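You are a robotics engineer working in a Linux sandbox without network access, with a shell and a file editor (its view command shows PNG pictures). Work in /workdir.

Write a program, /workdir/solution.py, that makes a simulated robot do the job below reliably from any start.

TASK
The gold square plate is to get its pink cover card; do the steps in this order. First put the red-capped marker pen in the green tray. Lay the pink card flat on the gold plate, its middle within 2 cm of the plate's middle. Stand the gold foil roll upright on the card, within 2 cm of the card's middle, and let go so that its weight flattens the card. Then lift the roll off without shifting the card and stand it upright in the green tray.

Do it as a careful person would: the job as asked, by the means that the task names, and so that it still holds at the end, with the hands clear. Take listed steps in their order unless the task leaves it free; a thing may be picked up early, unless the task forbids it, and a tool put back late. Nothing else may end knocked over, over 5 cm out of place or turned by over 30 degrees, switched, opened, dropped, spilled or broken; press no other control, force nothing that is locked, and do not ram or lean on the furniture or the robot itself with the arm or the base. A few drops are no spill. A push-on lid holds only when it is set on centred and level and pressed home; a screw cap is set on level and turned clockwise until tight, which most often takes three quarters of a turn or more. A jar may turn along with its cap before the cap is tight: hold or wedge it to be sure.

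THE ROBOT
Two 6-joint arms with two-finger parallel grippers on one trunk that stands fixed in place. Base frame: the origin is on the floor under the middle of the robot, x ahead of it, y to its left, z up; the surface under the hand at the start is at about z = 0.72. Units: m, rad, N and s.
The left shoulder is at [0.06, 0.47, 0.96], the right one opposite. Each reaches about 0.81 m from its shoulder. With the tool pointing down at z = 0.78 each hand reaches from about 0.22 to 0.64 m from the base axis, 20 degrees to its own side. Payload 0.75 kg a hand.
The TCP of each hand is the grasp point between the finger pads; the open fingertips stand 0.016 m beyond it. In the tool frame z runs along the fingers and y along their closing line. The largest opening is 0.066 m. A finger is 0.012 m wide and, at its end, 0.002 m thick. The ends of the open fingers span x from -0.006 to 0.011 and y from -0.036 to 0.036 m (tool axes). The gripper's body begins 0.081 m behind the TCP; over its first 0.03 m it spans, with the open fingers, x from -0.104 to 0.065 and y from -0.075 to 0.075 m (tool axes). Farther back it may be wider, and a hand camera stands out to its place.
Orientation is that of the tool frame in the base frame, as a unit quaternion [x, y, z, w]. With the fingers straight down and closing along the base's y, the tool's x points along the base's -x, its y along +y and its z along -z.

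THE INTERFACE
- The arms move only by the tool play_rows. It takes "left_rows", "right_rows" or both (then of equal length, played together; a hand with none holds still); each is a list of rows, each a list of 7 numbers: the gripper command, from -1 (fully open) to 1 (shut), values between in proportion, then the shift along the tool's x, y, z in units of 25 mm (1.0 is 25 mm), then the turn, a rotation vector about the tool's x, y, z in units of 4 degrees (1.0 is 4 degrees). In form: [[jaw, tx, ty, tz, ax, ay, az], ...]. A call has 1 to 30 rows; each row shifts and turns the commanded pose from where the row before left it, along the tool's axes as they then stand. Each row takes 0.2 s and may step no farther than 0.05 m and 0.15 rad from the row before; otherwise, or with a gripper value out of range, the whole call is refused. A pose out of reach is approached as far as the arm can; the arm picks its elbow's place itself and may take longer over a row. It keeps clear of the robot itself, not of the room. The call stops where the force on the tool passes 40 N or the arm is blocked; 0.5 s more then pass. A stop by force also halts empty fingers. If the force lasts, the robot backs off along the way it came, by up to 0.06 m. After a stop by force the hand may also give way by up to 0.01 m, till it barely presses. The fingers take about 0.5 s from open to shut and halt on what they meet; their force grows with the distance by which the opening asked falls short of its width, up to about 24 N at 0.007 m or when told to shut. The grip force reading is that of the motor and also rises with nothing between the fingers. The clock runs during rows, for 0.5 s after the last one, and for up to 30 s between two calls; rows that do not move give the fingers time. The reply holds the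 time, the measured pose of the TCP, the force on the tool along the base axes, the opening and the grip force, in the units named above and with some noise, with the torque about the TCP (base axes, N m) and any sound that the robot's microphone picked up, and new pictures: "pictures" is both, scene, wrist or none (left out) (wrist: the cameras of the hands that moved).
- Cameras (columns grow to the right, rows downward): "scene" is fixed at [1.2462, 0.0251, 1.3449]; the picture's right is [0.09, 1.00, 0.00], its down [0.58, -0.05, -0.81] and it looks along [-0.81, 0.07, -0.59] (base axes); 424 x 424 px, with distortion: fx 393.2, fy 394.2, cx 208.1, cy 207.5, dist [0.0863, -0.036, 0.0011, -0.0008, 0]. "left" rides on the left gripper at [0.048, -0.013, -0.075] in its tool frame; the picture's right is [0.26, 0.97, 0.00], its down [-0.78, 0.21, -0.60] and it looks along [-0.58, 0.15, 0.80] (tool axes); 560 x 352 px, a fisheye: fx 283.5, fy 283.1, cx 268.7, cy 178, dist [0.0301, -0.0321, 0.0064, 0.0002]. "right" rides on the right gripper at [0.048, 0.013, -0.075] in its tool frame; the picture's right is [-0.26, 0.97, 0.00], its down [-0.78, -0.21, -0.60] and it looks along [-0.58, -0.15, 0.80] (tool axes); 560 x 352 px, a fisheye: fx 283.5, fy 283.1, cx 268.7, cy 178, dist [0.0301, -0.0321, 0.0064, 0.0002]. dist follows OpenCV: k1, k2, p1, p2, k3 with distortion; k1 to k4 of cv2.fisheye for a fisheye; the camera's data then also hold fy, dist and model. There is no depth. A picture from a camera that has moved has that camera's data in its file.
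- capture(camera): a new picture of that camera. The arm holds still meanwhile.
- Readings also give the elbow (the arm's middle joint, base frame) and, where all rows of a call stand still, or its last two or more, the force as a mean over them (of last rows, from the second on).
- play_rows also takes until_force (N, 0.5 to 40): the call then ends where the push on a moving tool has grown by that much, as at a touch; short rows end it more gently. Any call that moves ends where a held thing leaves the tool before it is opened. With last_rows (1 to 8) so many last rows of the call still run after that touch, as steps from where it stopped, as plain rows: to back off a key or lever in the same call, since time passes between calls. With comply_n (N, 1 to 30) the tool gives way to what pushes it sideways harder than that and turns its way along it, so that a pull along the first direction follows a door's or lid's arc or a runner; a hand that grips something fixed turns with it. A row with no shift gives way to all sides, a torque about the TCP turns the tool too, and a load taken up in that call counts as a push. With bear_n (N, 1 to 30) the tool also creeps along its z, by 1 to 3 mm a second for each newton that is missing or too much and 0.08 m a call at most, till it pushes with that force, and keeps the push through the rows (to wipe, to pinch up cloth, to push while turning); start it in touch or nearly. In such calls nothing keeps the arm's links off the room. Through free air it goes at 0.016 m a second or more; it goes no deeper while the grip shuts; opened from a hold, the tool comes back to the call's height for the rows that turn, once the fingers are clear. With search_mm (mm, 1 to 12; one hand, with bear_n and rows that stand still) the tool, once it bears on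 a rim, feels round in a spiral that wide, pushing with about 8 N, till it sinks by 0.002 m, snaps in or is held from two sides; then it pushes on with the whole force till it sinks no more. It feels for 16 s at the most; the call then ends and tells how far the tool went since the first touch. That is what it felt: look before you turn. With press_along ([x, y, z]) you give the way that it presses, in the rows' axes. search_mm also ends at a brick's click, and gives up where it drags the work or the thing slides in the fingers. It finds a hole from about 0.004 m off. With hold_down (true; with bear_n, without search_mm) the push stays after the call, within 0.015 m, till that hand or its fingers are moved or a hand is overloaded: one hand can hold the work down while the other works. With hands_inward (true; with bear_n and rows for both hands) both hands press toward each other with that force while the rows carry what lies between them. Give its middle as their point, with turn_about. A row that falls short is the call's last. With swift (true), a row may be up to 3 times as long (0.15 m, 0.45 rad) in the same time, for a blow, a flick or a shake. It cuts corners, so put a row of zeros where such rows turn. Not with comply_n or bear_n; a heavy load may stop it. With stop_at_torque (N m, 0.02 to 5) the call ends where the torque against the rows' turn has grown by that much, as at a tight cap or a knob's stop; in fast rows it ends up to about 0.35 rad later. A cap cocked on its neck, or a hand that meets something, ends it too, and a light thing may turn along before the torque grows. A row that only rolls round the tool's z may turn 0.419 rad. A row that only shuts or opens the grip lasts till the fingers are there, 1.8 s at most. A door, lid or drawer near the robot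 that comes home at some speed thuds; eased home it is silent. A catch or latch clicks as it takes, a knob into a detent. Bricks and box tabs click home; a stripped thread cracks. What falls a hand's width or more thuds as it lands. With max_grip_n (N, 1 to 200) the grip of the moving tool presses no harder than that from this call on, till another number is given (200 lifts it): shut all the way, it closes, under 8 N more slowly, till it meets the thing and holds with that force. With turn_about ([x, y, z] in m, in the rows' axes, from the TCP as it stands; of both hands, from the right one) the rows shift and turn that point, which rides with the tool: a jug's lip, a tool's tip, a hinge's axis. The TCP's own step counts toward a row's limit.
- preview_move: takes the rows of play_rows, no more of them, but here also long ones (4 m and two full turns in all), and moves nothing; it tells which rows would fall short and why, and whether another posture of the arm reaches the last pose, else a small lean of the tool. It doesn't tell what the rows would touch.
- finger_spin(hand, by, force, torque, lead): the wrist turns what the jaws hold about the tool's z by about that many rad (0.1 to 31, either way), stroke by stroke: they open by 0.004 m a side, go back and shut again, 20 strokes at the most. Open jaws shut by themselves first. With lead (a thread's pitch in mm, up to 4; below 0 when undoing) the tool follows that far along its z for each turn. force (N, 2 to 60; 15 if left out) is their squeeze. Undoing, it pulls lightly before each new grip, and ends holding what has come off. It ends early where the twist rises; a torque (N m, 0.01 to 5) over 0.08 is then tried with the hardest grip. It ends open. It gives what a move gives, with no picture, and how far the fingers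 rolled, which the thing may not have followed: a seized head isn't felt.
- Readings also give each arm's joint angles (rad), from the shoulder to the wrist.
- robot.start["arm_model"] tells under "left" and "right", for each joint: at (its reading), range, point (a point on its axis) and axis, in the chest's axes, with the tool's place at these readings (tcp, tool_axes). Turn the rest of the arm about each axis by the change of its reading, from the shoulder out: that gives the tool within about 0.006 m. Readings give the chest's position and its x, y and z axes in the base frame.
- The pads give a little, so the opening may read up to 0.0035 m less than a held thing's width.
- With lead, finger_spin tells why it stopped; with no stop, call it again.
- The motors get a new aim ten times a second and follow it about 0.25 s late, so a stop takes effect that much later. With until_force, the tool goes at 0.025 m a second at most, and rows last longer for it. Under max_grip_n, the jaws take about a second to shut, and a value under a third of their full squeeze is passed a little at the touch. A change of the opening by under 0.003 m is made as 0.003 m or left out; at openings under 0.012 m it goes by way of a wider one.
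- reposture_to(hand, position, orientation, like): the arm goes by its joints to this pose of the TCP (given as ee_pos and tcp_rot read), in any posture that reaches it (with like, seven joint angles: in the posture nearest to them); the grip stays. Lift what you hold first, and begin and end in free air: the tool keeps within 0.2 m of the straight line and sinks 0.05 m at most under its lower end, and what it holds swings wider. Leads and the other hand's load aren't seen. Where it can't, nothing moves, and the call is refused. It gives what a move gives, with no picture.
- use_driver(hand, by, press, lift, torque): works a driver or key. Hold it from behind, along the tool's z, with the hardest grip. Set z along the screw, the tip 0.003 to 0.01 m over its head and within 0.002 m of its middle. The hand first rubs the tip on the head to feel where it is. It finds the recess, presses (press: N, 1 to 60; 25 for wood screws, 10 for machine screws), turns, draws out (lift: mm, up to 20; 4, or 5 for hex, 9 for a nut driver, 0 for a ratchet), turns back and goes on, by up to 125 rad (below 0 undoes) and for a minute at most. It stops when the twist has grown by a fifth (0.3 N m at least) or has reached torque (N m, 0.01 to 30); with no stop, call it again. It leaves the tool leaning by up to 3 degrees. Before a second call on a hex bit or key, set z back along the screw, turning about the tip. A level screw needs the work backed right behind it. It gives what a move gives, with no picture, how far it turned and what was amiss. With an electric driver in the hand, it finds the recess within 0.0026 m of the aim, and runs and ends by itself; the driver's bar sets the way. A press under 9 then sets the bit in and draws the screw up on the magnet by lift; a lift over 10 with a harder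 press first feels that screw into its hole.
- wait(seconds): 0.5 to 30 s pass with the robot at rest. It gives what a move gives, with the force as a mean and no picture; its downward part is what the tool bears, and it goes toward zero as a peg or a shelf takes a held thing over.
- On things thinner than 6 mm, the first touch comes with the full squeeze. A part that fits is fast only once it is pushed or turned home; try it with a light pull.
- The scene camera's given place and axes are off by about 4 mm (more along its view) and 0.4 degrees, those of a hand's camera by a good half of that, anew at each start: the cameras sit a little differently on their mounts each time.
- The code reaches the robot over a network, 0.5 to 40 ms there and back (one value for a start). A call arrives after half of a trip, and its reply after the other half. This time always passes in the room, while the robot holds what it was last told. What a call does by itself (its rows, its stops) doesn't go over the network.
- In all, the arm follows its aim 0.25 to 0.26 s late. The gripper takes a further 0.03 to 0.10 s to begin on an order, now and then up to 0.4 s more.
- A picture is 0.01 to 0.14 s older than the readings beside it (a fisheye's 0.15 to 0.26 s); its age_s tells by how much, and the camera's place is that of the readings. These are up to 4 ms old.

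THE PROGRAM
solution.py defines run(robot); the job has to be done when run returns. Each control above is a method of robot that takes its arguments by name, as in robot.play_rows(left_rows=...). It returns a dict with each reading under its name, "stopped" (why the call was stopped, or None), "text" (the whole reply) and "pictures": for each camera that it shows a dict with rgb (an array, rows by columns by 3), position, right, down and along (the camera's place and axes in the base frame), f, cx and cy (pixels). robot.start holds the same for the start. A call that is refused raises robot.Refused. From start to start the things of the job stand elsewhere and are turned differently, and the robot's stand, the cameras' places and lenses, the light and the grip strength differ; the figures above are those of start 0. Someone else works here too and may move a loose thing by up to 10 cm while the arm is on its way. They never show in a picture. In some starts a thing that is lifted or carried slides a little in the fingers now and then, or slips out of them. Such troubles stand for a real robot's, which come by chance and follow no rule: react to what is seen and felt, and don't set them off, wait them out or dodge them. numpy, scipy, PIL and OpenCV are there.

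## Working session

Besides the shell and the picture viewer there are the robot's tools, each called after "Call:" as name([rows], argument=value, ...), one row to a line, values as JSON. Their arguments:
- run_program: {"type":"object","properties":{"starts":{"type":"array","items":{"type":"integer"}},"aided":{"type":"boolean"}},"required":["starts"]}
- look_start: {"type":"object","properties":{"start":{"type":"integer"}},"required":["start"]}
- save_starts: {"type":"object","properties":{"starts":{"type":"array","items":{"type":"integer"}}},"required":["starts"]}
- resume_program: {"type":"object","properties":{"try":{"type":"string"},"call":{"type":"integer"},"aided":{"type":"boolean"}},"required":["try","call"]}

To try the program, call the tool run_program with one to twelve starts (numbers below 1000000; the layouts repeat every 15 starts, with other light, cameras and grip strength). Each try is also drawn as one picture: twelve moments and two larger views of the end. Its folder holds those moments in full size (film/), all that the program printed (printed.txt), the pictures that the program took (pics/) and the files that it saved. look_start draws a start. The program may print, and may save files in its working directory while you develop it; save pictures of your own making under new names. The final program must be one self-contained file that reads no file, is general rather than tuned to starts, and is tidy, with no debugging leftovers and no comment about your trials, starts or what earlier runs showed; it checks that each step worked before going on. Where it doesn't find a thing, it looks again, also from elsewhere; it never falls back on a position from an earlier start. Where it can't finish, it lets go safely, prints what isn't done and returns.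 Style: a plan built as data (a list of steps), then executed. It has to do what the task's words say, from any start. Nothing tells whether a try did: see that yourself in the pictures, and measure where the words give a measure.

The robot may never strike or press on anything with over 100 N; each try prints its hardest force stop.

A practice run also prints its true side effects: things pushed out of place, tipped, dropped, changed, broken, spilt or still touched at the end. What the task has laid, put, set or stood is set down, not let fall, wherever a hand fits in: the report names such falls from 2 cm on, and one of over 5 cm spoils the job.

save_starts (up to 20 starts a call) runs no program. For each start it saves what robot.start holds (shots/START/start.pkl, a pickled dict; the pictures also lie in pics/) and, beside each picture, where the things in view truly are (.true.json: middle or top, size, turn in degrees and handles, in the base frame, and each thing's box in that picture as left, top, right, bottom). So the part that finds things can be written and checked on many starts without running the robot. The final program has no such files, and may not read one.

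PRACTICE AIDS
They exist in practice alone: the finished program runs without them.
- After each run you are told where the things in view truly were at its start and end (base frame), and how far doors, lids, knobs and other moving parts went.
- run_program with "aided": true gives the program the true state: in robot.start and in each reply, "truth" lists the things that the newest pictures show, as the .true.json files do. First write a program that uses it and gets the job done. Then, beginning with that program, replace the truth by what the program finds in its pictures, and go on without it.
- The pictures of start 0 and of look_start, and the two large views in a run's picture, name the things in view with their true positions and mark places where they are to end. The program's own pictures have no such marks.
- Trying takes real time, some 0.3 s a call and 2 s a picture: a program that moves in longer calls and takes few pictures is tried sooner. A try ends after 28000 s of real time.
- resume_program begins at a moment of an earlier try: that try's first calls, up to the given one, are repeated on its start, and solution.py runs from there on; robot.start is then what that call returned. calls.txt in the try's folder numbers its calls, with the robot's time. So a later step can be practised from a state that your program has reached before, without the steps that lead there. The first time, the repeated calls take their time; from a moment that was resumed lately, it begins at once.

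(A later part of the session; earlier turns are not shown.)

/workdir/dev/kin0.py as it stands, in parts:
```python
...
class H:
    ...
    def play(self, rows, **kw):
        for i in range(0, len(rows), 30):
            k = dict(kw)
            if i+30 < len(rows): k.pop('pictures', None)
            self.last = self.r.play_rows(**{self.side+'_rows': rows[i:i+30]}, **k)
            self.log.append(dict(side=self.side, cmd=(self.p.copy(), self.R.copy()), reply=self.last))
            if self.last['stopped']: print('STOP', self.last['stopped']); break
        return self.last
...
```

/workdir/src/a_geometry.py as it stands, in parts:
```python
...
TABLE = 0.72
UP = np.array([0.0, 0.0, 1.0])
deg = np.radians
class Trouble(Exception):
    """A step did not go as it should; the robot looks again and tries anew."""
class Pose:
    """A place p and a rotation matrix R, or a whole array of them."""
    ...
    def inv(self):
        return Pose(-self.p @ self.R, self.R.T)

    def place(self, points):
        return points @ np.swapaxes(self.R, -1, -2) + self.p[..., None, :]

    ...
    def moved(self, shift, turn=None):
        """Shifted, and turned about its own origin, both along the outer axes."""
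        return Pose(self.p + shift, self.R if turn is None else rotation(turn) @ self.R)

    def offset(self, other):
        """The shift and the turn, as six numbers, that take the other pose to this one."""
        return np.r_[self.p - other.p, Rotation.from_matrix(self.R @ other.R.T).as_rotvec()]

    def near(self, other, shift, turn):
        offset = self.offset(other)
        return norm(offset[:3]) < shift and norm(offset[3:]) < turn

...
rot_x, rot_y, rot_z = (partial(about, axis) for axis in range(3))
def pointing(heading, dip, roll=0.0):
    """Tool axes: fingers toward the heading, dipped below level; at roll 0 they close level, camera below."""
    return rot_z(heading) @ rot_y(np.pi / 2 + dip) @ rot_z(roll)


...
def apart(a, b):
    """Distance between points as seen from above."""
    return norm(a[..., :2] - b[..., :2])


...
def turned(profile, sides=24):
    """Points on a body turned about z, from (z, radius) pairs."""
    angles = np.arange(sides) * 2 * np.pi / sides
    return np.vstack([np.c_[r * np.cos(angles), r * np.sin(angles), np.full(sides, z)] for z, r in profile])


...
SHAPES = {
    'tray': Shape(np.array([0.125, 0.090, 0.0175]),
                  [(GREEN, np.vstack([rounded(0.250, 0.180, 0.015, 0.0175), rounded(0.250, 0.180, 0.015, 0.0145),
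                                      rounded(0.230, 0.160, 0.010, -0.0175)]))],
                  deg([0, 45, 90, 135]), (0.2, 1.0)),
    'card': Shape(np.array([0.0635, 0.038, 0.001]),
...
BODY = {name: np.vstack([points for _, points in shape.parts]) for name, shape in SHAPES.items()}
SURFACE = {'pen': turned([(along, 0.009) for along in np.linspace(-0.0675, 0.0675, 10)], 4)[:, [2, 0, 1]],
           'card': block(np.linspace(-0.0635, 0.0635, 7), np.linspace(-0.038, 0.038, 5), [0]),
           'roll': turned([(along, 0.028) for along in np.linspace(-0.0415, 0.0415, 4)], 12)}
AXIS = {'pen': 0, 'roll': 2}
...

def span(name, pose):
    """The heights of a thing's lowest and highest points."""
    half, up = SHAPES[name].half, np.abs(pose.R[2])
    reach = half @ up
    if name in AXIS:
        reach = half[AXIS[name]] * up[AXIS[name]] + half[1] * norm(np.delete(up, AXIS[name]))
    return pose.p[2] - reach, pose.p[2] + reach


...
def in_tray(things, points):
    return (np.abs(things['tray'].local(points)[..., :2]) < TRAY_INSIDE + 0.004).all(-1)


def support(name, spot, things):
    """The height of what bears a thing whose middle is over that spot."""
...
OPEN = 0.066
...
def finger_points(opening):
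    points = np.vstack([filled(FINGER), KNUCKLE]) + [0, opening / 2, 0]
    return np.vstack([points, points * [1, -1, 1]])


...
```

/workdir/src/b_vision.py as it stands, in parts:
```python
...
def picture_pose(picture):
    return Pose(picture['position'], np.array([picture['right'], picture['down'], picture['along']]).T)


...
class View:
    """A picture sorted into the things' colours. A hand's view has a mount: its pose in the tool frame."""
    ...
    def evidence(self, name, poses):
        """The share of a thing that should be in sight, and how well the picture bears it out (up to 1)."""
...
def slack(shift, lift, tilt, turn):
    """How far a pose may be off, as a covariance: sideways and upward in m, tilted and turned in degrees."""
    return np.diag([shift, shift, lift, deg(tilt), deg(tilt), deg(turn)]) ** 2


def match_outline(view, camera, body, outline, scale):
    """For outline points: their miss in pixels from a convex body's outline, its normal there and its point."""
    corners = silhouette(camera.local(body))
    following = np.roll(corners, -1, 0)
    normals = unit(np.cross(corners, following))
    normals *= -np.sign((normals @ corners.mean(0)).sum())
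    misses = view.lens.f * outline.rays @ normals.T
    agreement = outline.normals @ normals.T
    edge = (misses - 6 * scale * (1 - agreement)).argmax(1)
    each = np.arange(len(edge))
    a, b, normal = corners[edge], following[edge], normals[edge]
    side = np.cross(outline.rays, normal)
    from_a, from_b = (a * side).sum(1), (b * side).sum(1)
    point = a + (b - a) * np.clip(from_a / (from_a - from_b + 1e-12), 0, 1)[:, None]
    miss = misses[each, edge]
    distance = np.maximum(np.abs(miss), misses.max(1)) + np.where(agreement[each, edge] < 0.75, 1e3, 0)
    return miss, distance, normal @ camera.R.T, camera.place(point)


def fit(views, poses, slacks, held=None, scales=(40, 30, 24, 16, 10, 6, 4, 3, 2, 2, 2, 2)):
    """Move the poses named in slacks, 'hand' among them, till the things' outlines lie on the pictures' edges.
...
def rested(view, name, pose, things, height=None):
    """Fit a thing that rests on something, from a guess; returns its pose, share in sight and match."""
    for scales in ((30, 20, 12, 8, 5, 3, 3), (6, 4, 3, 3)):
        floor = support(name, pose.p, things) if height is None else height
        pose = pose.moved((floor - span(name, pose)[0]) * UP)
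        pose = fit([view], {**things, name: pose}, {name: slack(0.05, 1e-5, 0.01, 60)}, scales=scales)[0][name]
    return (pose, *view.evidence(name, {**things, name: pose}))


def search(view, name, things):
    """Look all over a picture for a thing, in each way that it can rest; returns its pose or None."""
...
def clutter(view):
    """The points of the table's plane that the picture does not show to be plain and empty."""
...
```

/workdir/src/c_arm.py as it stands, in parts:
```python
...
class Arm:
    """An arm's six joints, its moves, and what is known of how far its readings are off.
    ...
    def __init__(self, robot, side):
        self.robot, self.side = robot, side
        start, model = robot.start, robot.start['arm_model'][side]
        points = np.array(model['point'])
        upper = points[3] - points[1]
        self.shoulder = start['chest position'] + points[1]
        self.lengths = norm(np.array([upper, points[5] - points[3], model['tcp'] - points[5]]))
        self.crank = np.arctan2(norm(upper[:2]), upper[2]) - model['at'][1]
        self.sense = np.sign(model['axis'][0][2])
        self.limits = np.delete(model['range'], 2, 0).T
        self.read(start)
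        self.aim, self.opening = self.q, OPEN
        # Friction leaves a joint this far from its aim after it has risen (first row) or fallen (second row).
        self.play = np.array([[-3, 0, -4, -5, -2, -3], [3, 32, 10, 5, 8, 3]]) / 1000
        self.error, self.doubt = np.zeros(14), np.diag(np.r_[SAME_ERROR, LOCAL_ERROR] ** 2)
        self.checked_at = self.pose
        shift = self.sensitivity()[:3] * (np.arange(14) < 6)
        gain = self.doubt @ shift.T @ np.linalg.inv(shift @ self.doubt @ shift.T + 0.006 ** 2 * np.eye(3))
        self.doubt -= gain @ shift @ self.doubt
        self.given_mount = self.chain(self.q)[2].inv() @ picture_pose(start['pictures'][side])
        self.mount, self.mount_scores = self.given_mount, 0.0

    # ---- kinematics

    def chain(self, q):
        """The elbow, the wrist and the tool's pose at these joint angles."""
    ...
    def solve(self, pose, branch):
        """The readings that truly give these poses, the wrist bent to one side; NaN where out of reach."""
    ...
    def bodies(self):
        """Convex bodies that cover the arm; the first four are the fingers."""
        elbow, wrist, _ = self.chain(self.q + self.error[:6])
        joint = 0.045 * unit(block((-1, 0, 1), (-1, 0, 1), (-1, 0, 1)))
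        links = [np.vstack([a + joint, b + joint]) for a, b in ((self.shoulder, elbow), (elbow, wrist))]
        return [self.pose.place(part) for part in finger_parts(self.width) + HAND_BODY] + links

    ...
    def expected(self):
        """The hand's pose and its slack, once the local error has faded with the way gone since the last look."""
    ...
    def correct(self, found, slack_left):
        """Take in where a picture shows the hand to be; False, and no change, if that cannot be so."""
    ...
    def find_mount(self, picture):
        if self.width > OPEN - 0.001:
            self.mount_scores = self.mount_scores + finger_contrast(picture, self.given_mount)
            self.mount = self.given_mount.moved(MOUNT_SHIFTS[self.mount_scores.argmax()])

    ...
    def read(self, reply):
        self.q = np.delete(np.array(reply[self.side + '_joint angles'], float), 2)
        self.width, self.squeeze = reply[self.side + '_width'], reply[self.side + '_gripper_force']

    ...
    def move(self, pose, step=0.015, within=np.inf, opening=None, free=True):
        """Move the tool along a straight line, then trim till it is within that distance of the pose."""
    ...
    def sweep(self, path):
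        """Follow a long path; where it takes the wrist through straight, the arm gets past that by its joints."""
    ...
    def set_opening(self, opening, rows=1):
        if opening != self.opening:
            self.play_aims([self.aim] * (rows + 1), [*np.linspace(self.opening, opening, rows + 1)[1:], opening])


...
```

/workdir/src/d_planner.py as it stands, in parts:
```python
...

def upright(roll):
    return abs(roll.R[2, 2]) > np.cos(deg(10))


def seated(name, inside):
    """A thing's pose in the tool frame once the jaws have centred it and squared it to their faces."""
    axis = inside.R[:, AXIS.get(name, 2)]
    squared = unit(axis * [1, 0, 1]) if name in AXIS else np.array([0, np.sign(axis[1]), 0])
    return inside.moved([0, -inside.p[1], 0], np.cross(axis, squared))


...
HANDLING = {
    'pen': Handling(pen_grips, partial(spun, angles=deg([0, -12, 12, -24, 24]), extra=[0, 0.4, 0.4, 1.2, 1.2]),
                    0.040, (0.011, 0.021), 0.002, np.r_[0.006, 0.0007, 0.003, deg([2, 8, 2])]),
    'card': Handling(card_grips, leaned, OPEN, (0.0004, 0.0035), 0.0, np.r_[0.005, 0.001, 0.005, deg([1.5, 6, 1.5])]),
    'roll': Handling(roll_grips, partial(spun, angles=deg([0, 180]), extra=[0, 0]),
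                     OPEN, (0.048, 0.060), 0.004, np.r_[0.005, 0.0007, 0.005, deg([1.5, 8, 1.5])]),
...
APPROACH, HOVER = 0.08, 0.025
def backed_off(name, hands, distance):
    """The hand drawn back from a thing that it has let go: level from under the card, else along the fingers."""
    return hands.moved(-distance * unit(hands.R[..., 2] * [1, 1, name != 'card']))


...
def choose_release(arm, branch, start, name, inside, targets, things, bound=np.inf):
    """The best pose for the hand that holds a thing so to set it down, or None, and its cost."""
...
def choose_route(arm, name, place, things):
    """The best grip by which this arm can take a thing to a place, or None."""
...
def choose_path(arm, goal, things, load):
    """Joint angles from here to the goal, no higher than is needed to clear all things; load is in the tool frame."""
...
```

```bash
cd /workdir && cat runs/006_start1/printed.txt | cut -c1-200 | sed -n 66,120p; tail -40 runs/006_start1/solution.py; python3 -c "
import pickle
D=pickle.load(open('runs/006_start1/log.pkl','rb'))
for i,l in enumerate(D['log']):
    r=l['reply']; print(i+1,[(t['name'],t['centre']) for t in r.get('truth') or [] if t['name'].startswith('blank')])
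"
```

```text
           lot card [0.5, 0.229, 0.74] 133.0 17 [0.719, 0.762]
           foil roll [0.638, 0.27, 0.761] 158.0 0 [0.72, 0.803]
 15  31.0 grip         [0.467 0.261 0.779] err [-5.   0.4 -4.3] [ 0.1  0.9 -0.2] q [ 0.26  0.66  0.    2.26 -0.69 -0.92  1.72] lag [ 0.  5.  7. -7. -1.  4.] F [-4.9, -0.3, 7.7] w 0.0493 0.0
           marker pen [0.362, 0.117, 0.729] -68.0 0 [0.72, 0.738]
           lot card [0.5, 0.23, 0.737] 133.0 11 [0.722, 0.752]
           foil roll [0.638, 0.27, 0.761] 158.0 0 [0.72, 0.803]
 16  32.9 grip         [0.467 0.261 0.779] err [-3.5  1.7 -4.7] [0.2 0.9 0.3] q [ 0.26  0.66  0.    2.26 -0.68 -0.92  1.72] lag [0. 5. 7. 2. 3. 1.] F [-1.8, 0.1, 5.6] w 0.066 0.1
           marker pen [0.362, 0.117, 0.729] -68.0 0 [0.72, 0.738]
           lot card [0.501, 0.23, 0.733] 132.0 5 [0.726, 0.741]
           foil roll [0.638, 0.27, 0.761] 158.0 0 [0.72, 0.803]
 17  34.4              [0.453 0.275 0.774] err [-1.3 -0.7  0.5] [ 0.  -0.1 -0.4] q [ 0.22  0.65  0.    2.31 -0.71 -0.94  1.7 ] lag [ 3. 32. -4. -5.  5.  1.] F [5.4, -2.8, -13.1] w 0.066 0.1
           marker pen [0.362, 0.117, 0.729] -68.0 0 [0.72, 0.738]
           lot card [0.493, 0.237, 0.733] 131.0 4 [0.726, 0.739]
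           foil roll [0.638, 0.27, 0.761] 158.0 0 [0.72, 0.803]
 18  36.1              [0.436 0.293 0.774] err [ 0.2  0.2 -0.2] [-0.3  0.2  0.3] q [ 0.17  0.64  0.    2.38 -0.73 -0.99  1.67] lag [ 5. 33. -4.  4.  6.  5.] F [7.4, -3.5, -12.2] w 0.066 0.1
           marker pen [0.362, 0.117, 0.729] -68.0 0 [0.72, 0.738]
           lot card [0.493, 0.236, 0.73] 132.0 0 [0.729, 0.731]
           foil roll [0.638, 0.27, 0.761] 158.0 0 [0.72, 0.803]
 19  38.5              [0.43  0.301 0.924] err [-1.6 -0.6  2.2] [-0.2 -0.4 -0.1] q [ 0.14  0.04  0.    2.45 -1.16 -0.68  2.25] lag [ 6. 24. 15.  8.  2. -9.] F [0.1, -0.3, -10.1] w 0.066 0.2
           marker pen [0.362, 0.117, 0.729] -68.0 0 [0.72, 0.738]
           lot card [0.493, 0.236, 0.73] 132.0 0 [0.729, 0.731]
           foil roll [0.638, 0.27, 0.761] 158.0 0 [0.72, 0.803]
 20  40.9  jump        [0.562 0.296 0.901] err [-3.1  3.7 -7.5] [0.3 0.7 0.3] q [ 0.33  0.42  0.    1.61  0.    0.69 -0.  ] lag [-5.  6. 14. -0. -4. -2.] F [-14.4, 5.3, -0.8] w 0.066 0.2
           marker pen [0.362, 0.117, 0.729] -68.0 0 [0.72, 0.738]
           lot card [0.493, 0.236, 0.73] 132.0 0 [0.729, 0.731]
           foil roll [0.638, 0.27, 0.761] 158.0 0 [0.72, 0.803]
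 23  42.4              [0.581 0.29  0.831] err [-0.7 -0.2 -5.1] [ 0.   0.8 -0. ] q [ 0.33  0.6   0.    1.55  0.01  0.56 -0.01] lag [-5. 10.  3.  6. 16. -9.] F [-12.7, 4.7, 2.8] w 0.066 0.0
           marker pen [0.362, 0.117, 0.729] -68.0 0 [0.72, 0.738]
           lot card [0.493, 0.236, 0.73] 132.0 0 [0.729, 0.731]
           foil roll [0.712, 0.274, 0.761] 157.0 0 [0.72, 0.803]
 24  43.5              [0.586 0.288 0.791] err [ 0.1  0.2 -1.9] [ 0.2 -0.2  0. ] q [ 0.33  0.68  0.    1.55 -0.01  0.47  0.  ] lag [-4.  7.  9. -2.  5. -0.] F [-8.6, 4.3, 5.0] w 0.066 0.1
           marker pen [0.362, 0.117, 0.729] -68.0 0 [0.72, 0.738]
           lot card [0.493, 0.236, 0.73] 132.0 0 [0.729, 0.731]
           foil roll [0.712, 0.274, 0.761] 157.0 0 [0.72, 0.803]
 25  45.6              [0.638 0.27  0.781] err [-0.7  1.7 -3.9] [0.2 0.3 0.2] q [ 0.33  0.87  0.    1.23 -0.    0.62  0.  ] lag [ 4. 12.  6. -6.  6.  5.] F [-19.0, 4.7, 3.5] w 0.066 0.0
           marker pen [0.362, 0.117, 0.729] -68.0 0 [0.72, 0.738]
           lot card [0.493, 0.236, 0.73] 132.0 0 [0.729, 0.731]
           foil roll [0.712, 0.274, 0.761] 157.0 0 [0.72, 0.803]
 26  47.6 grip         [0.643 0.271 0.787] err [-4.5 -0.1 -9.4] [ 0.4  0.9 -0.1] q [ 0.33  0.87  0.    1.23  0.    0.61 -0.  ] lag [ 2. 12.  6. -1.  1.  0.] F [-8.3, 2.4, 4.3] w 0.0 25.2
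           marker pen [0.362, 0.117, 0.729] -68.0 0 [0.72, 0.738]
           lot card [0.493, 0.236, 0.73] 132.0 0 [0.729, 0.731]
           foil roll [0.712, 0.274, 0.761] 157.0 0 [0.72, 0.803]
 27  49.5              [0.638 0.27  0.831] err [ -3.9   0.8 -14.9] [0.4 1.3 0.1] q [ 0.34  0.8   0.    1.22 -0.    0.72  0.01] lag [-2. 52. 11.  2.  2.  2.] F [-2.1, 1.0, -7.3] w 0.0 25.3
           marker pen [0.362, 0.117, 0.729] -68.0 0 [0.72, 0.738]
           lot card [0.493, 0.236, 0.73] 132.0 0 [0.729, 0.731]
           foil roll [0.712, 0.274, 0.761] 157.0 0 [0.72, 0.803]
 28  51.1              [0.638 0.27  0.781] err [-1.6  2.7 -1.2] [-0.1  0.1  0.1] q [ 0.33  0.86  0.    1.24  0.    0.61 -0.  ] lag [ 2.  3. 10. -0. -2. -2.] F [0.9, -1.9, 5.6] w 0.0 25.7
           marker pen [0.362, 0.117, 0.729] -68.0 0 [0.72, 0.738]
           lot card [0.493, 0.236, 0.73] 132.0 0 [0.729, 0.731]
           foil roll [0.712, 0.274, 0.761] 157.0 0 [0.72, 0.803]
 29  53.0 grip         [0.64  0.272 0.785] err [-4.4  0.7 -7.5] [0.1 0.8 0.1] q [ 0.33  0.86  0.    1.24  0.    0.61 -0.  ] lag [ 0.  7. 10.  2. -3.  1.] F [1.6, -1.5, 3.0] w 0.066 0.1
           marker pen [0.362, 0.117, 0.729] -68.0 0 [0.72, 0.738]
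           lot card [0.493, 0.236, 0.73] 132.0 0 [0.729, 0.731]
           foil roll [0.712, 0.274, 0.761] 157.0 0 [0.72, 0.803]
    T = {t['name']: t for t in robot.start['truth']}
    L = Arm(robot, 'left')
    card = np.array(T['lot card']['centre']); plate = np.array(T['blanking plate']['centre'])
    h = deg(T['lot card']['yaw']-180)
    R = tool_rot(h, deg(10), deg(-90))
    g = card - 0.053*flat(h) + 0.012*UP
    L.jump(g - 0.06*flat(h) + 0.10*UP, R, -1); print(L.last['text'])
    L.snap(['scene','left'])
    L.line(g - 0.06*flat(h) + 0.03*UP, R, pictures='both')
    L.line(g - 0.05*flat(h), R, pictures='both')
    L.line(g, R, step=0.008, pictures='both')
    L.grip(0.4, pictures='both')
    L.grip(1, pictures='both')
    L.line(g + 0.05*UP, R, step=0.01, pictures='both')
    h2 = np.arctan2(*(plate-L.shoulder)[1::-1]) - deg(20); dip = deg(28)
    R2 = tool_rot(h2, dip, deg(-90))
    z = 0.72 + 0.116*np.sin(dip)
    g2 = plate + (0.0635 - 0.116*np.cos(dip))*flat(h2); g2[2] = z
    L.line(g2 + 0.12*UP, R2, pictures='both')
    L.line(g2 + 0.02*UP, R2, pictures='both')
    L.line(g2, R2, step=0.005, pictures='both')
    L.grip(0.5, pictures='both')
    L.grip(0, pictures='both')
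    L.grip(-0.5, pictures='both')
    L.grip(-1, pictures='both')
    L.line(g2 - 0.015*flat(h2), R2, step=0.005, pictures='both')
    L.line(g2 - 0.04*flat(h2), R2, step=0.005, pictures='both')
    L.line(g2 - 0.05*flat(h2)+0.15*UP, R2, pictures='both')
    roll = np.array(T['foil roll']['centre'])
    h = np.arctan2(*(roll-L.shoulder)[1::-1]); R = tool_rot(h, deg(65))
    g = roll + 0.02*UP
    L.jump(g - 0.08*flat(h) + 0.12*UP, R, 1)
    L.snap(['scene','left'])
    L.line(g - 0.06*flat(h) + 0.05*UP, R, pictures='both')
    L.line(g - 0.055*flat(h) + 0.01*UP, R, pictures='both')
    L.line(g, R, step=0.008, pictures='both')
    L.grip(1, pictures='both')
    L.line(g + 0.05*UP, R, step=0.01, pictures='both')
    L.line(g, R, step=0.01, pictures='both')
    L.grip(-1, pictures='both')
1 [('blanking plate', [0.488, 0.234, 0.724])]
2 [('blanking plate', [0.488, 0.234, 0.724])]
3 [('blanking plate', [0.488, 0.234, 0.724])]
4 [('blanking plate', [0.488, 0.234, 0.724])]
5 [('blanking plate', [0.488, 0.234, 0.724])]
6 [('blanking plate', [0.488, 0.234, 0.724])]
7 [('blanking plate', [0.488, 0.234, 0.724])]
8 [('blanking plate', [0.488, 0.234, 0.724])]
9 [('blanking plate', [0.488, 0.234, 0.724])]
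10 [('blanking plate', [0.488, 0.234, 0.724])]
11 [('blanking plate', [0.488, 0.234, 0.724])]
12 [('blanking plate', [0.488, 0.234, 0.724])]
13 [('blanking plate', [0.488, 0.234, 0.724])]
14 [('blanking plate', [0.488, 0.234, 0.724])]
15 [('blanking plate', [0.488, 0.234, 0.724])]
16 [('blanking plate', [0.488, 0.234, 0.724])]
17 [('blanking plate', [0.481, 0.241, 0.724])]
18 [('blanking plate', [0.481, 0.241, 0.724])]
19 [('blanking plate', [0.481, 0.241, 0.724])]
20 [('blanking plate', [0.481, 0.241, 0.724])]
21 [('blanking plate', [0.481, 0.241, 0.724])]
22 [('blanking plate', [0.481, 0.241, 0.724])]
23 [('blanking plate', [0.481, 0.241, 0.724])]
24 [('blanking plate', [0.481, 0.241, 0.724])]
25 [('blanking plate', [0.481, 0.241, 0.724])]
26 [('blanking plate', [0.481, 0.241, 0.724])]
27 [('blanking plate', [0.481, 0.241, 0.724])]
28 [('blanking plate', [0.481, 0.241, 0.724])]
29 [('blanking plate', [0.481, 0.241, 0.724])]
```

```bash
cd /workdir && cat > src/e_job.py <<'EOF'
# ---------------------------------------------------------------- seeing and handling the things

Load = namedtuple('Load', 'arm name inside')
CARD_ON_ROLL = TABLE + 2 * SHAPES['roll'].half[2]


class Job:
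    """The two arms, the model of the table, and what is in hand."""

    def __init__(self, robot):
        self.robot, self.arms = robot, [Arm(robot, side) for side in ('left', 'right')]
        self.things, self.seen, self.missed, self.load = {}, set(), set(), None
        self.footprints, self.busy = np.zeros((0, 3)), None

    def other(self, arm):
        return self.arms[arm is self.arms[0]]

    # ---- looking

    def scene_view(self):
        picture = self.robot.capture(camera='scene')['pictures']['scene']
        return View(picture, picture_pose(picture), [body for arm in self.arms for body in arm.bodies()])

    def hand_view(self, arm):
        picture = self.robot.capture(camera=arm.side)['pictures'][arm.side]
        arm.find_mount(picture)
        return View(picture, arm.pose @ arm.mount, arm.bodies()[:4] + self.other(arm).bodies(), arm.mount)

    def track(self, view, name):
        """Find a resting thing near where it was, or else anywhere in the view. A hidden one keeps its place."""
        old, pose = self.things.get(name), None
        if old is not None:
            height = CARD_ON_ROLL if name == 'card' and old.p[2] > CARD_ON_ROLL else None
            pose, share, match = rested(view, name, old, self.things, height)
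            if share < 0.2 or match < 0.65:
                pose = None
                if view.evidence(name, self.things)[0] > 0.4:
                    self.missed.add(name)
        if pose is None:
            pose = search(view, name, self.things)
        if pose is not None:
            self.seen.add(name)
            self.missed.discard(name)
            if old is None or view.mount is None or not pose.near(old, 0.025, deg(15)):
                self.things[name] = pose

    def look(self, arm=None):
        """Bring the model up to date from the scene camera and, given an arm, from its hand's camera too."""
        held = self.load.name if self.load else None
        if arm:
            hand, doubt = arm.expected()
        if held:
            self.things[held] = self.load.arm.pose @ self.load.inside
        views = [self.scene_view()] + ([self.hand_view(arm)] if arm else [])
        self.seen, self.missed, slacks = {held} - {None}, set(), {}
        for view, spread in zip(views, (0.004, 0.010)):
            for name in SHAPES:
                if name not in self.seen:
                    self.track(view, name)
                    if name in self.things:
                        slacks[name] = resting_slack(name, self.things[name], spread, 300 * spread)
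        if 'card' in self.seen and 'roll' not in self.seen and held != 'card' and self.things['card'].p[2] > CARD_ON_ROLL:
            self.things['roll'] = Pose([*self.things['card'].p[:2], TABLE + SHAPES['roll'].half[2]])
            self.seen.add('roll')
        if arm:
            self.place_hand(arm, views, hand, {**slacks, 'hand': doubt})
        return views[0]

    def place_hand(self, arm, views, hand, slacks):
        """Fit the hand, what it holds and the things round it to both pictures at once."""
        held = self.load.name if self.load and self.load.arm is arm else None
        if held:
            slacks[held] = np.diag(HANDLING[held].slide ** 2)
        poses, left = fit(views, {**self.things, 'hand': hand}, slacks, held)
        if not arm.correct(poses['hand'], left['hand']):
            raise Trouble(f'the {arm.side} hand does not see the things where they should be')
        self.things.update({name: poses[name] for name in self.seen})
        if held:
            self.load = self.load._replace(inside=poses['hand'].inv() @ poses[held])

    def take_stock(self):
        """Draw the arms back and look; while a thing stays unseen, look again from other places."""
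        for arm in self.arms:
            self.perch(arm, 0)
        self.busy = clutter(self.look())
        found = set(self.seen)
        for turn, arm in itertools.product(deg([0, -35, 35, -65]), self.arms):
            if found == set(SHAPES):
                break
            self.perch(arm, turn)
            self.look(arm)
            found |= self.seen
            self.perch(arm, 0)
        if set(SHAPES) - set(self.things):
            raise Trouble('not found: ' + ', '.join(set(SHAPES) - set(self.things)))
        points = np.vstack([pose.place(BODY[name]) for name, pose in self.things.items() if name in found])
        self.footprints = np.vstack([self.footprints, points[points[:, 2] < TABLE + 0.012]])

    # ---- moving about

    def travel(self, arm, pose, branch):
        goal, things, load = arm.solve(pose, branch), self.things, np.zeros((0, 3))
        if not np.isfinite(goal).all():
            raise Trouble(f'the {arm.side} arm does not reach that far')
        if self.load and self.load.arm is arm:
            things = {name: pose for name, pose in things.items() if name != self.load.name}
            load = self.load.inside.place(SURFACE[self.load.name])
        arm.sweep(choose_path(arm, goal, things, load))

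    def perch(self, arm, turn):
        """Draw an arm back above its stand, turned outward by that much, its camera overlooking the table."""
        heading = turn * np.sign(arm.shoulder[1])
        spot = arm.shoulder * [1, 1, 0] + rot_z(heading) @ [0.25, 0, 1.0]
        pose = Pose(spot, pointing(heading, np.pi / 2))
        if not pose.near(arm.pose, 0.05, deg(15)):
            self.travel(arm, pose, 1)
        arm.set_opening(OPEN)

    def relay(self, arm):
        return partial(within_reach_of, self.other(arm), self.footprints, self.busy)

    # ---- taking and setting down

    def carry(self, name, place):
        """Take a thing to its place or, where no arm reaches both, to where the other arm can take it on."""
        for places in ([place, place], [self.relay(arm) for arm in self.arms]):
            routes = [choose_route(arm, name, goal, self.things) for arm, goal in zip(self.arms, places)]
            if any(routes):
                route = min(filter(None, routes), key=lambda route: route.cost)
                self.pick(name, route)
                return self.put(route.place)
        raise Trouble(f'no way to take the {name} to its place')

    def pick(self, name, route):
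        arm, handling = route.arm, HANDLING[name]
        hold = self.things[name].inv() @ route.grip
        self.travel(arm, route.grip @ Pose([0, 0, -APPROACH]), route.branch)
        for distance, within in ((APPROACH, 0.008), (0.045, 0.003), (0.0, 0.002), (0.0, 0.002)):
            self.look(arm)
            grip = self.things[name] @ hold
            if name in self.missed or not grip.near(route.grip, 0.02, deg(12)):
                raise Trouble(f'the {name} is no longer where it was')
            pose = grip @ Pose([0, 0, -distance])
            if not pose.near(arm.pose, within, deg(4)):
                arm.move(pose, step=0.01, within=within, opening=handling.opening)
        inside = seated(name, arm.pose.inv() @ self.things[name])
        arm.set_opening(0.0, rows=3)
        self.load = Load(arm, name, inside)
        arm.move(arm.pose.moved(HOVER * UP), step=0.01)
        if not self.holding():
            raise Trouble(f'the fingers did not get hold of the {name}')
        self.look(arm)

    def holding(self):
        arm, name, _ = self.load
        least, most = HANDLING[name].widths
        return least < arm.width < most and arm.opening == 0

    def aim_release(self, place):
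        """The hand's pose at which the load rests on its place."""
        arm, name, inside = self.load
        targets = HANDLING[name].attitudes(*place(self.things, name, arm), things=self.things)
        release, _ = choose_release(arm, arm.branch, arm.q, name, inside, targets, self.things)
        if release is None:
            raise Trouble(f'the {name} cannot be set down there as it is held')
        return release

    def put(self, place):
        arm, name, _ = self.load
        release = self.aim_release(place)
        for _ in range(5):
            self.travel(arm, release.moved(HOVER * UP), arm.branch)
            self.look(arm)
            release = self.aim_release(place)
            if release.moved(HOVER * UP).near(arm.pose, 0.015, deg(10)):
                break
        else:
            raise Trouble(f'the place for the {name} does not stay put')
        arm.move(release.moved(0.008 * UP), step=0.008, within=0.002)
        arm.move(release.moved(-HANDLING[name].press * UP), step=0.004, free=False)
        self.let_go()

    def let_go(self):
        """Open as far as the fingertips stay clear of what is below, and draw the hand back."""
        (arm, name, inside), self.load = self.load, None
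        pose = arm.pose @ inside
        floor = support(name, pose.p, self.things) + 0.004
        openings = np.linspace(min(arm.width + 0.012, OPEN), HANDLING[name].opening, 20)
        clear = [opening for opening in openings if arm.pose.place(finger_points(opening))[:, 2].min() > floor]
        self.things[name] = Pose(pose.p, rot_z(0 if name == 'roll' else pose.yaw))
        arm.set_opening(max(clear, default=openings[0]), rows=4)
        arm.move(backed_off(name, arm.pose, 0.065), step=0.008)
        self.look(arm)

    def recover(self, place):
        """After trouble: set down what is still in hand, if need be on the table, and free the fingers."""
        if self.load and self.holding():
            for goal in (place, self.relay(self.load.arm)):
                try:
                    return self.put(goal)
                except Trouble as trouble:
                    print(trouble)
        self.load = None
        for arm in self.arms:
            arm.set_opening(max(arm.opening, 0.04))


# ---------------------------------------------------------------- the plan

def is_in_tray(name, things):
    ends = things[name].place(np.outer([-1, 1], SHAPES[name].half * np.eye(3)[AXIS[name]]))
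    return in_tray(things, ends).all() and (name != 'roll' or upright(things[name]))


def is_centred_on(bearer, name, things):
    pose, below = things[name], things[bearer]
    return apart(pose.p, below.p) < 0.013 and abs(span(name, pose)[0] - span(bearer, below)[1]) < 0.005 and upright(pose)


# lasts: whether the step's result has to hold to the end.
Step = namedtuple('Step', 'words thing place is_done lasts')
PLAN = [
    Step('put the marker pen in the tray', 'pen', inside_tray, is_in_tray, True),
    Step('lay the card on the plate', 'card', partial(on_middle_of, 'plate'), partial(is_centred_on, 'plate'), True),
    Step('stand the roll on the card', 'roll', partial(on_middle_of, 'card'), partial(is_centred_on, 'card'), False),
    Step('stand the roll in the tray', 'roll', inside_tray, is_in_tray, True),
]
ATTEMPTS = 16


def first_undone(reached, things):
    """The number of the step to do next; a lasting result that no longer holds takes the job back to its step."""
    for number, step in enumerate(PLAN):
        if (step.lasts or number >= reached) and not step.is_done(step.thing, things):
            return number
    return len(PLAN)


def run(robot):
    job, reached = Job(robot), 0
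    for _ in range(ATTEMPTS):
        try:
            job.take_stock()
            reached = first_undone(reached, job.things)
            if reached == len(PLAN):
                return print('The job is done.')
            print('Next:', PLAN[reached].words)
            job.carry(PLAN[reached].thing, PLAN[reached].place)
        except Trouble as trouble:
            print(trouble)
            job.recover(PLAN[reached].place)
    print('Not done:', '; '.join(step.words for step in PLAN[reached:]))
EOF
python3 - <<'EOF'
import re
p='/workdir/src/b_vision.py'; s=open(p).read()
s=s.replace('''def match_outline(''','''def resting_slack(name, pose, shift, turn):
    """A resting thing may only slide and turn; a standing roll looks the same however it is turned."""
    return slack(shift, 1e-5, 0.01, 0.01 if name == 'roll' and upright(pose) else turn)


def match_outline(''')
s=s.replace("{name: slack(0.05, 1e-5, 0.01, 60)}","{name: resting_slack(name, pose, 0.05, 60)}")
open(p,'w').write(s)
p='/workdir/src/d_planner.py'; s=open(p).read()
u='''def upright(roll):
    return abs(roll.R[2, 2]) > np.cos(deg(10))


'''
s=s.replace(u,''); open(p,'w').write(s)
p='/workdir/src/a_geometry.py'; s=open(p).read()
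s=s.replace('def span(name',u.replace('roll','pose')+'def span(name'); open(p,'w').write(s)
p='/workdir/src/c_arm.py'; s=open(p).read()
s=s.replace("        self.mount, self.mount_scores = self.given_mount, 0.0\n","        self.mount, self.mount_scores = self.given_mount, 0.0\n        self.find_mount(start['pictures'][side])\n")
open(p,'w').write(s)
EOF
cat > dev/tail.py <<'EOF'


# ================================================================ development only
import pickle as _pickle, time as _time, traceback as _traceback
np.set_printoptions(linewidth=220, suppress=True, precision=1)
_N = {'tray': 'tray', 'card': 'lot card', 'roll': 'foil roll', 'plate': 'blanking plate', 'pen': 'marker pen'}
_LOG, _T, _STATE = [], {}, {'clock': 0.0}


class _Spy:
    def __init__(self, robot):
        self.r, self.start, self.Refused = robot, robot.start, robot.Refused

    def __getattr__(self, name):
        def call(**kw):
            reply = getattr(self.r, name)(**kw)
            _LOG.append(dict(name=name, kw=kw, reply=reply))
            _STATE['clock'] = reply.get('clock', _STATE['clock'])
            for t in reply.get('truth') or []:
                _T[t['name']] = t
            if reply['stopped']:
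                print('   STOP', len(_LOG), reply['stopped'])
            return reply
        return call


def _wrap(cls, name, after):
    inner = getattr(cls, name)

    def outer(self, *a, **k):
        before = _time.process_time()
        try:
            return inner(self, *a, **k)
        finally:
            after(self, _time.process_time() - before, *a, **k)
    setattr(cls, name, outer)


def _say(text):
    print(f"  {len(_LOG):3d} {_STATE['clock']:5.1f} {text}")


def _looked(job, dt, arm=None):
    _LOG[-1]['model'] = dict(things={n: (p.p, p.R) for n, p in job.things.items()}, seen=set(job.seen),
                             arms={a.side: dict(q=a.q.copy(), error=a.error.copy(), pose=(a.pose.p, a.pose.R), mount=(a.mount.p, a.mount.R), width=a.width, doubt=a.doubt.copy()) for a in job.arms})
    out = ''
    for n, p in job.things.items():
        mark = '' if n in job.seen else '!' if n in job.missed else '?'
        out += f' {n}{mark}' + (f"{((p.p - _T[_N[n]]['centre']) * 1000).round().astype(int).tolist()}".replace(' ', '') if _N[n] in _T else f'{(p.p * 1000).round().astype(int).tolist()}'.replace(' ', ''))
    if arm:
        e = arm.pose.offset(arm.chain(arm.q)[2])
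        out += f' | {arm.side} off {e[:3] * 1000} {np.degrees(e[3:])} loc {arm.error[8:11] * 1000}'
    if job.load:
        out += f' | in {job.load.inside.p * 1000}'
    _say(f'look {dt:.1f}s' + out)


def _moved(arm, dt, pose, **k):
    e = arm.pose.offset(pose)
    _say(f'move {arm.side} to {(pose.p * 1000).round()} err {e[:3] * 1000} {np.degrees(e[3:])} w {arm.width * 1000:.1f}/{arm.squeeze} play {(arm.play[:, 1:3] * 1000).round().ravel()}')


def _travelled(job, dt, arm, pose, branch):
    e = arm.pose.offset(pose)
    _say(f'travel {dt:.1f}s {arm.side} to {(pose.p * 1000).round()} dip {np.degrees(np.arcsin(-pose.R[2, 2])):.0f} err {e[:3] * 1000} {np.degrees(e[3:])} q {arm.q.round(2).tolist()} w {arm.width * 1000:.1f}')


_wrap(Job, 'look', _looked)
_wrap(Arm, 'move', _moved)
_wrap(Job, 'travel', _travelled)
_wrap(Arm, 'set_opening', lambda arm, dt, opening, rows=1: opening != OPEN and _say(f'jaw {opening * 1000:.0f} -> {arm.width * 1000:.1f}/{arm.squeeze}'))
_run = run


def run(robot):
    for t in robot.start.get('truth') or []:
        _T[t['name']] = t
    try:
        _run(_Spy(robot))
    except Exception:
        print(_traceback.format_exc())
    finally:
        _pickle.dump(dict(start=robot.start, log=_LOG), open('log.pkl', 'wb'))
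EOF
cat > dev/build.py <<'EOF'
import sys, glob
s=''.join(open(f).read().rstrip('\n')+'\n\n\n' for f in sorted(glob.glob('/workdir/src/[a-z]_*.py'))).rstrip('\n')+'\n'
if len(sys.argv)>1:
    s+=open('/workdir/dev/tail.py').read()
    for extra in sys.argv[2:]: s+='\n'+extra+'\n'
open('/workdir/solution.py','w').write(s); compile(s,'solution.py','exec'); print(s.count('\n'),'lines')
EOF
python3 dev/build.py dev "ATTEMPTS = 7"
```

```text
1387 lines
```

Call:
run_program(starts=[1], aided=true)

```text
start 1: the program ran to its end; ended at 347 s after 230 calls; force stops 0; side effects: none; picture: runs/007_start1/film.png
truly, at the start (base frame, m): marker pen middle [0.362, 0.117, 0.729], turned -68.0 degrees; tray middle [0.471, -0.122, 0.737], turned -7.0 degrees; lot card middle [0.638, 0.27, 0.804], turned 158.0 degrees; blanking plate middle [0.488, 0.234, 0.724], turned -63.0 degrees; foil roll middle [0.638, 0.27, 0.761], turned 158.0 degrees; dusty plate middle [0.674, 0.15, 0.724], turned 180.0 degrees
truly, at the end (base frame, m): marker pen middle [0.454, -0.112, 0.733], turned -39.0 degrees; tray middle [0.477, -0.117, 0.737], turned -7.0 degrees; lot card middle [0.491, 0.231, 0.73], turned 132.0 degrees; blanking plate middle [0.488, 0.234, 0.724], turned -63.0 degrees; foil roll middle [0.705, 0.261, 0.761], turned 158.0 degrees
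 90 err [0.5 0.6 0.7] [ 0.1 -0.1  0.3] q [0.04, -0.31, 2.09, 0.04, 1.35, -0.02] w 66.0
  211 314.0 travel 0.0s right to [ 265. -327. 1000.] dip 90 err [1.4 0.2 0.1] [-0.4 -0.  -0.1] q [0.57, -0.36, 2.1, 0.01, 1.38, 0.01] w 65.8
  213 314.0 look 0.8s tray[-5,8,1] card[-13,22,-9] roll[0,11,1] plate![295,-57,1] pen[-1,8,-1] | right off [-3.5  2.2 -6.3] [-1.9  0.3  2.6] loc [-1.5 -1.9  2.4]
  214 317.6 travel 0.0s right to [ 310. -470. 1000.] dip 90 err [0.4 1.1 0.7] [0.2 0.1 0.3] q [-0.05, -0.33, 2.09, 0.03, 1.36, -0.02] w 65.8
  215 320.1 travel 0.0s left to [ 265.  613. 1000.] dip 90 err [ 0.2 -0.1 -0.6] [-0.   0.1 -0.1] q [-0.55, -0.34, 2.11, 0.04, 1.35, -0.0] w 66.0
  217 320.1 look 0.7s tray[-3,7,1] card[-12,22,-9] roll[0,10,1] plate![295,-57,1] pen![-1,8,-1] | left off [-15.7  19.2  -0.9] [2.1 2.6 3.1] loc [-1.   0.9 -1.4]
  218 323.3 travel 0.0s left to [ 310.  470. 1000.] dip 90 err [ 0.  -0.4  0.5] [-0.1 -0.1 -0.2] q [0.04, -0.32, 2.1, 0.06, 1.33, -0.03] w 66.0
  219 325.8 travel 0.0s right to [ 265. -613. 1000.] dip 90 err [ 1.3  1.  -3.5] [0.6 0.4 0.1] q [-0.66, -0.3, 2.08, 0.04, 1.35, -0.01] w 65.8
  221 325.8 look 0.7s tray[-3,7,1] card[-13,22,-9] roll[0,10,1] plate![295,-57,1] pen[-10,5,-1] | right off [-4.5 15.6 -8.3] [-0.5  1.7  3. ] loc [-0.1 -0.1  0.2]
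  222 329.0 travel 0.0s right to [ 310. -470. 1000.] dip 90 err [-0.6 -2.6 -2. ] [-0.1  0.7 -0.4] q [-0.07, -0.33, 2.09, 0.02, 1.37, -0.01] w 65.8
  223 332.9 travel 0.0s left to [ 166.  243. 1000.] dip 90 err [ 0.7  1.  -0.5] [-0.2  0.   0.2] q [1.12, -0.3, 2.09, 0.04, 1.32, -0.08] w 66.0
  225 332.9 look 1.0s tray[-5,11,1] card[-9,18,-9] roll[0,10,1] plate![295,-57,1] pen[70,-68,-1] | left off [-7.2 20.  -0.2] [ 1.5 -0.8  4.2] loc [-3.7  1.7 -0.6]
  226 337.7 travel 0.0s left to [ 310.  470. 1000.] dip 90 err [-0.3 -0.9  0.1] [ 0.1 -0.  -0.3] q [0.07, -0.31, 2.09, 0.03, 1.32, -0.02] w 66.0
  227 341.8 travel 0.0s right to [ 166. -244. 1000.] dip 90 err [ 0.9 -1.2  2.9] [ 0.1 -1.4 -0.3] q [1.13, -0.38, 2.12, 0.0, 1.37, 0.06] w 65.8
  229 341.8 look 0.8s tray[-7,8,1] card[0,29,-9] roll[-5,18,1] plate![295,-57,1] pen[-5,7,-1] | right off [  4.    0.5 -11.7] [-1.4 -1.   3.6] loc [ 0.8 -0.8 -2.3]
  230 346.7 travel 0.0s right to [ 310. -470. 1000.] dip 90 err [0.4 0.7 2.1] [ 0.7 -0.7  0.3] q [-0.06, -0.35, 2.09, 0.04, 1.38, -0.01] w 65.8
Next: lay the card on the plate
no way to take the card to its place
Not done: lay the card on the plate; stand the roll on the card; stand the roll in the tray
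```

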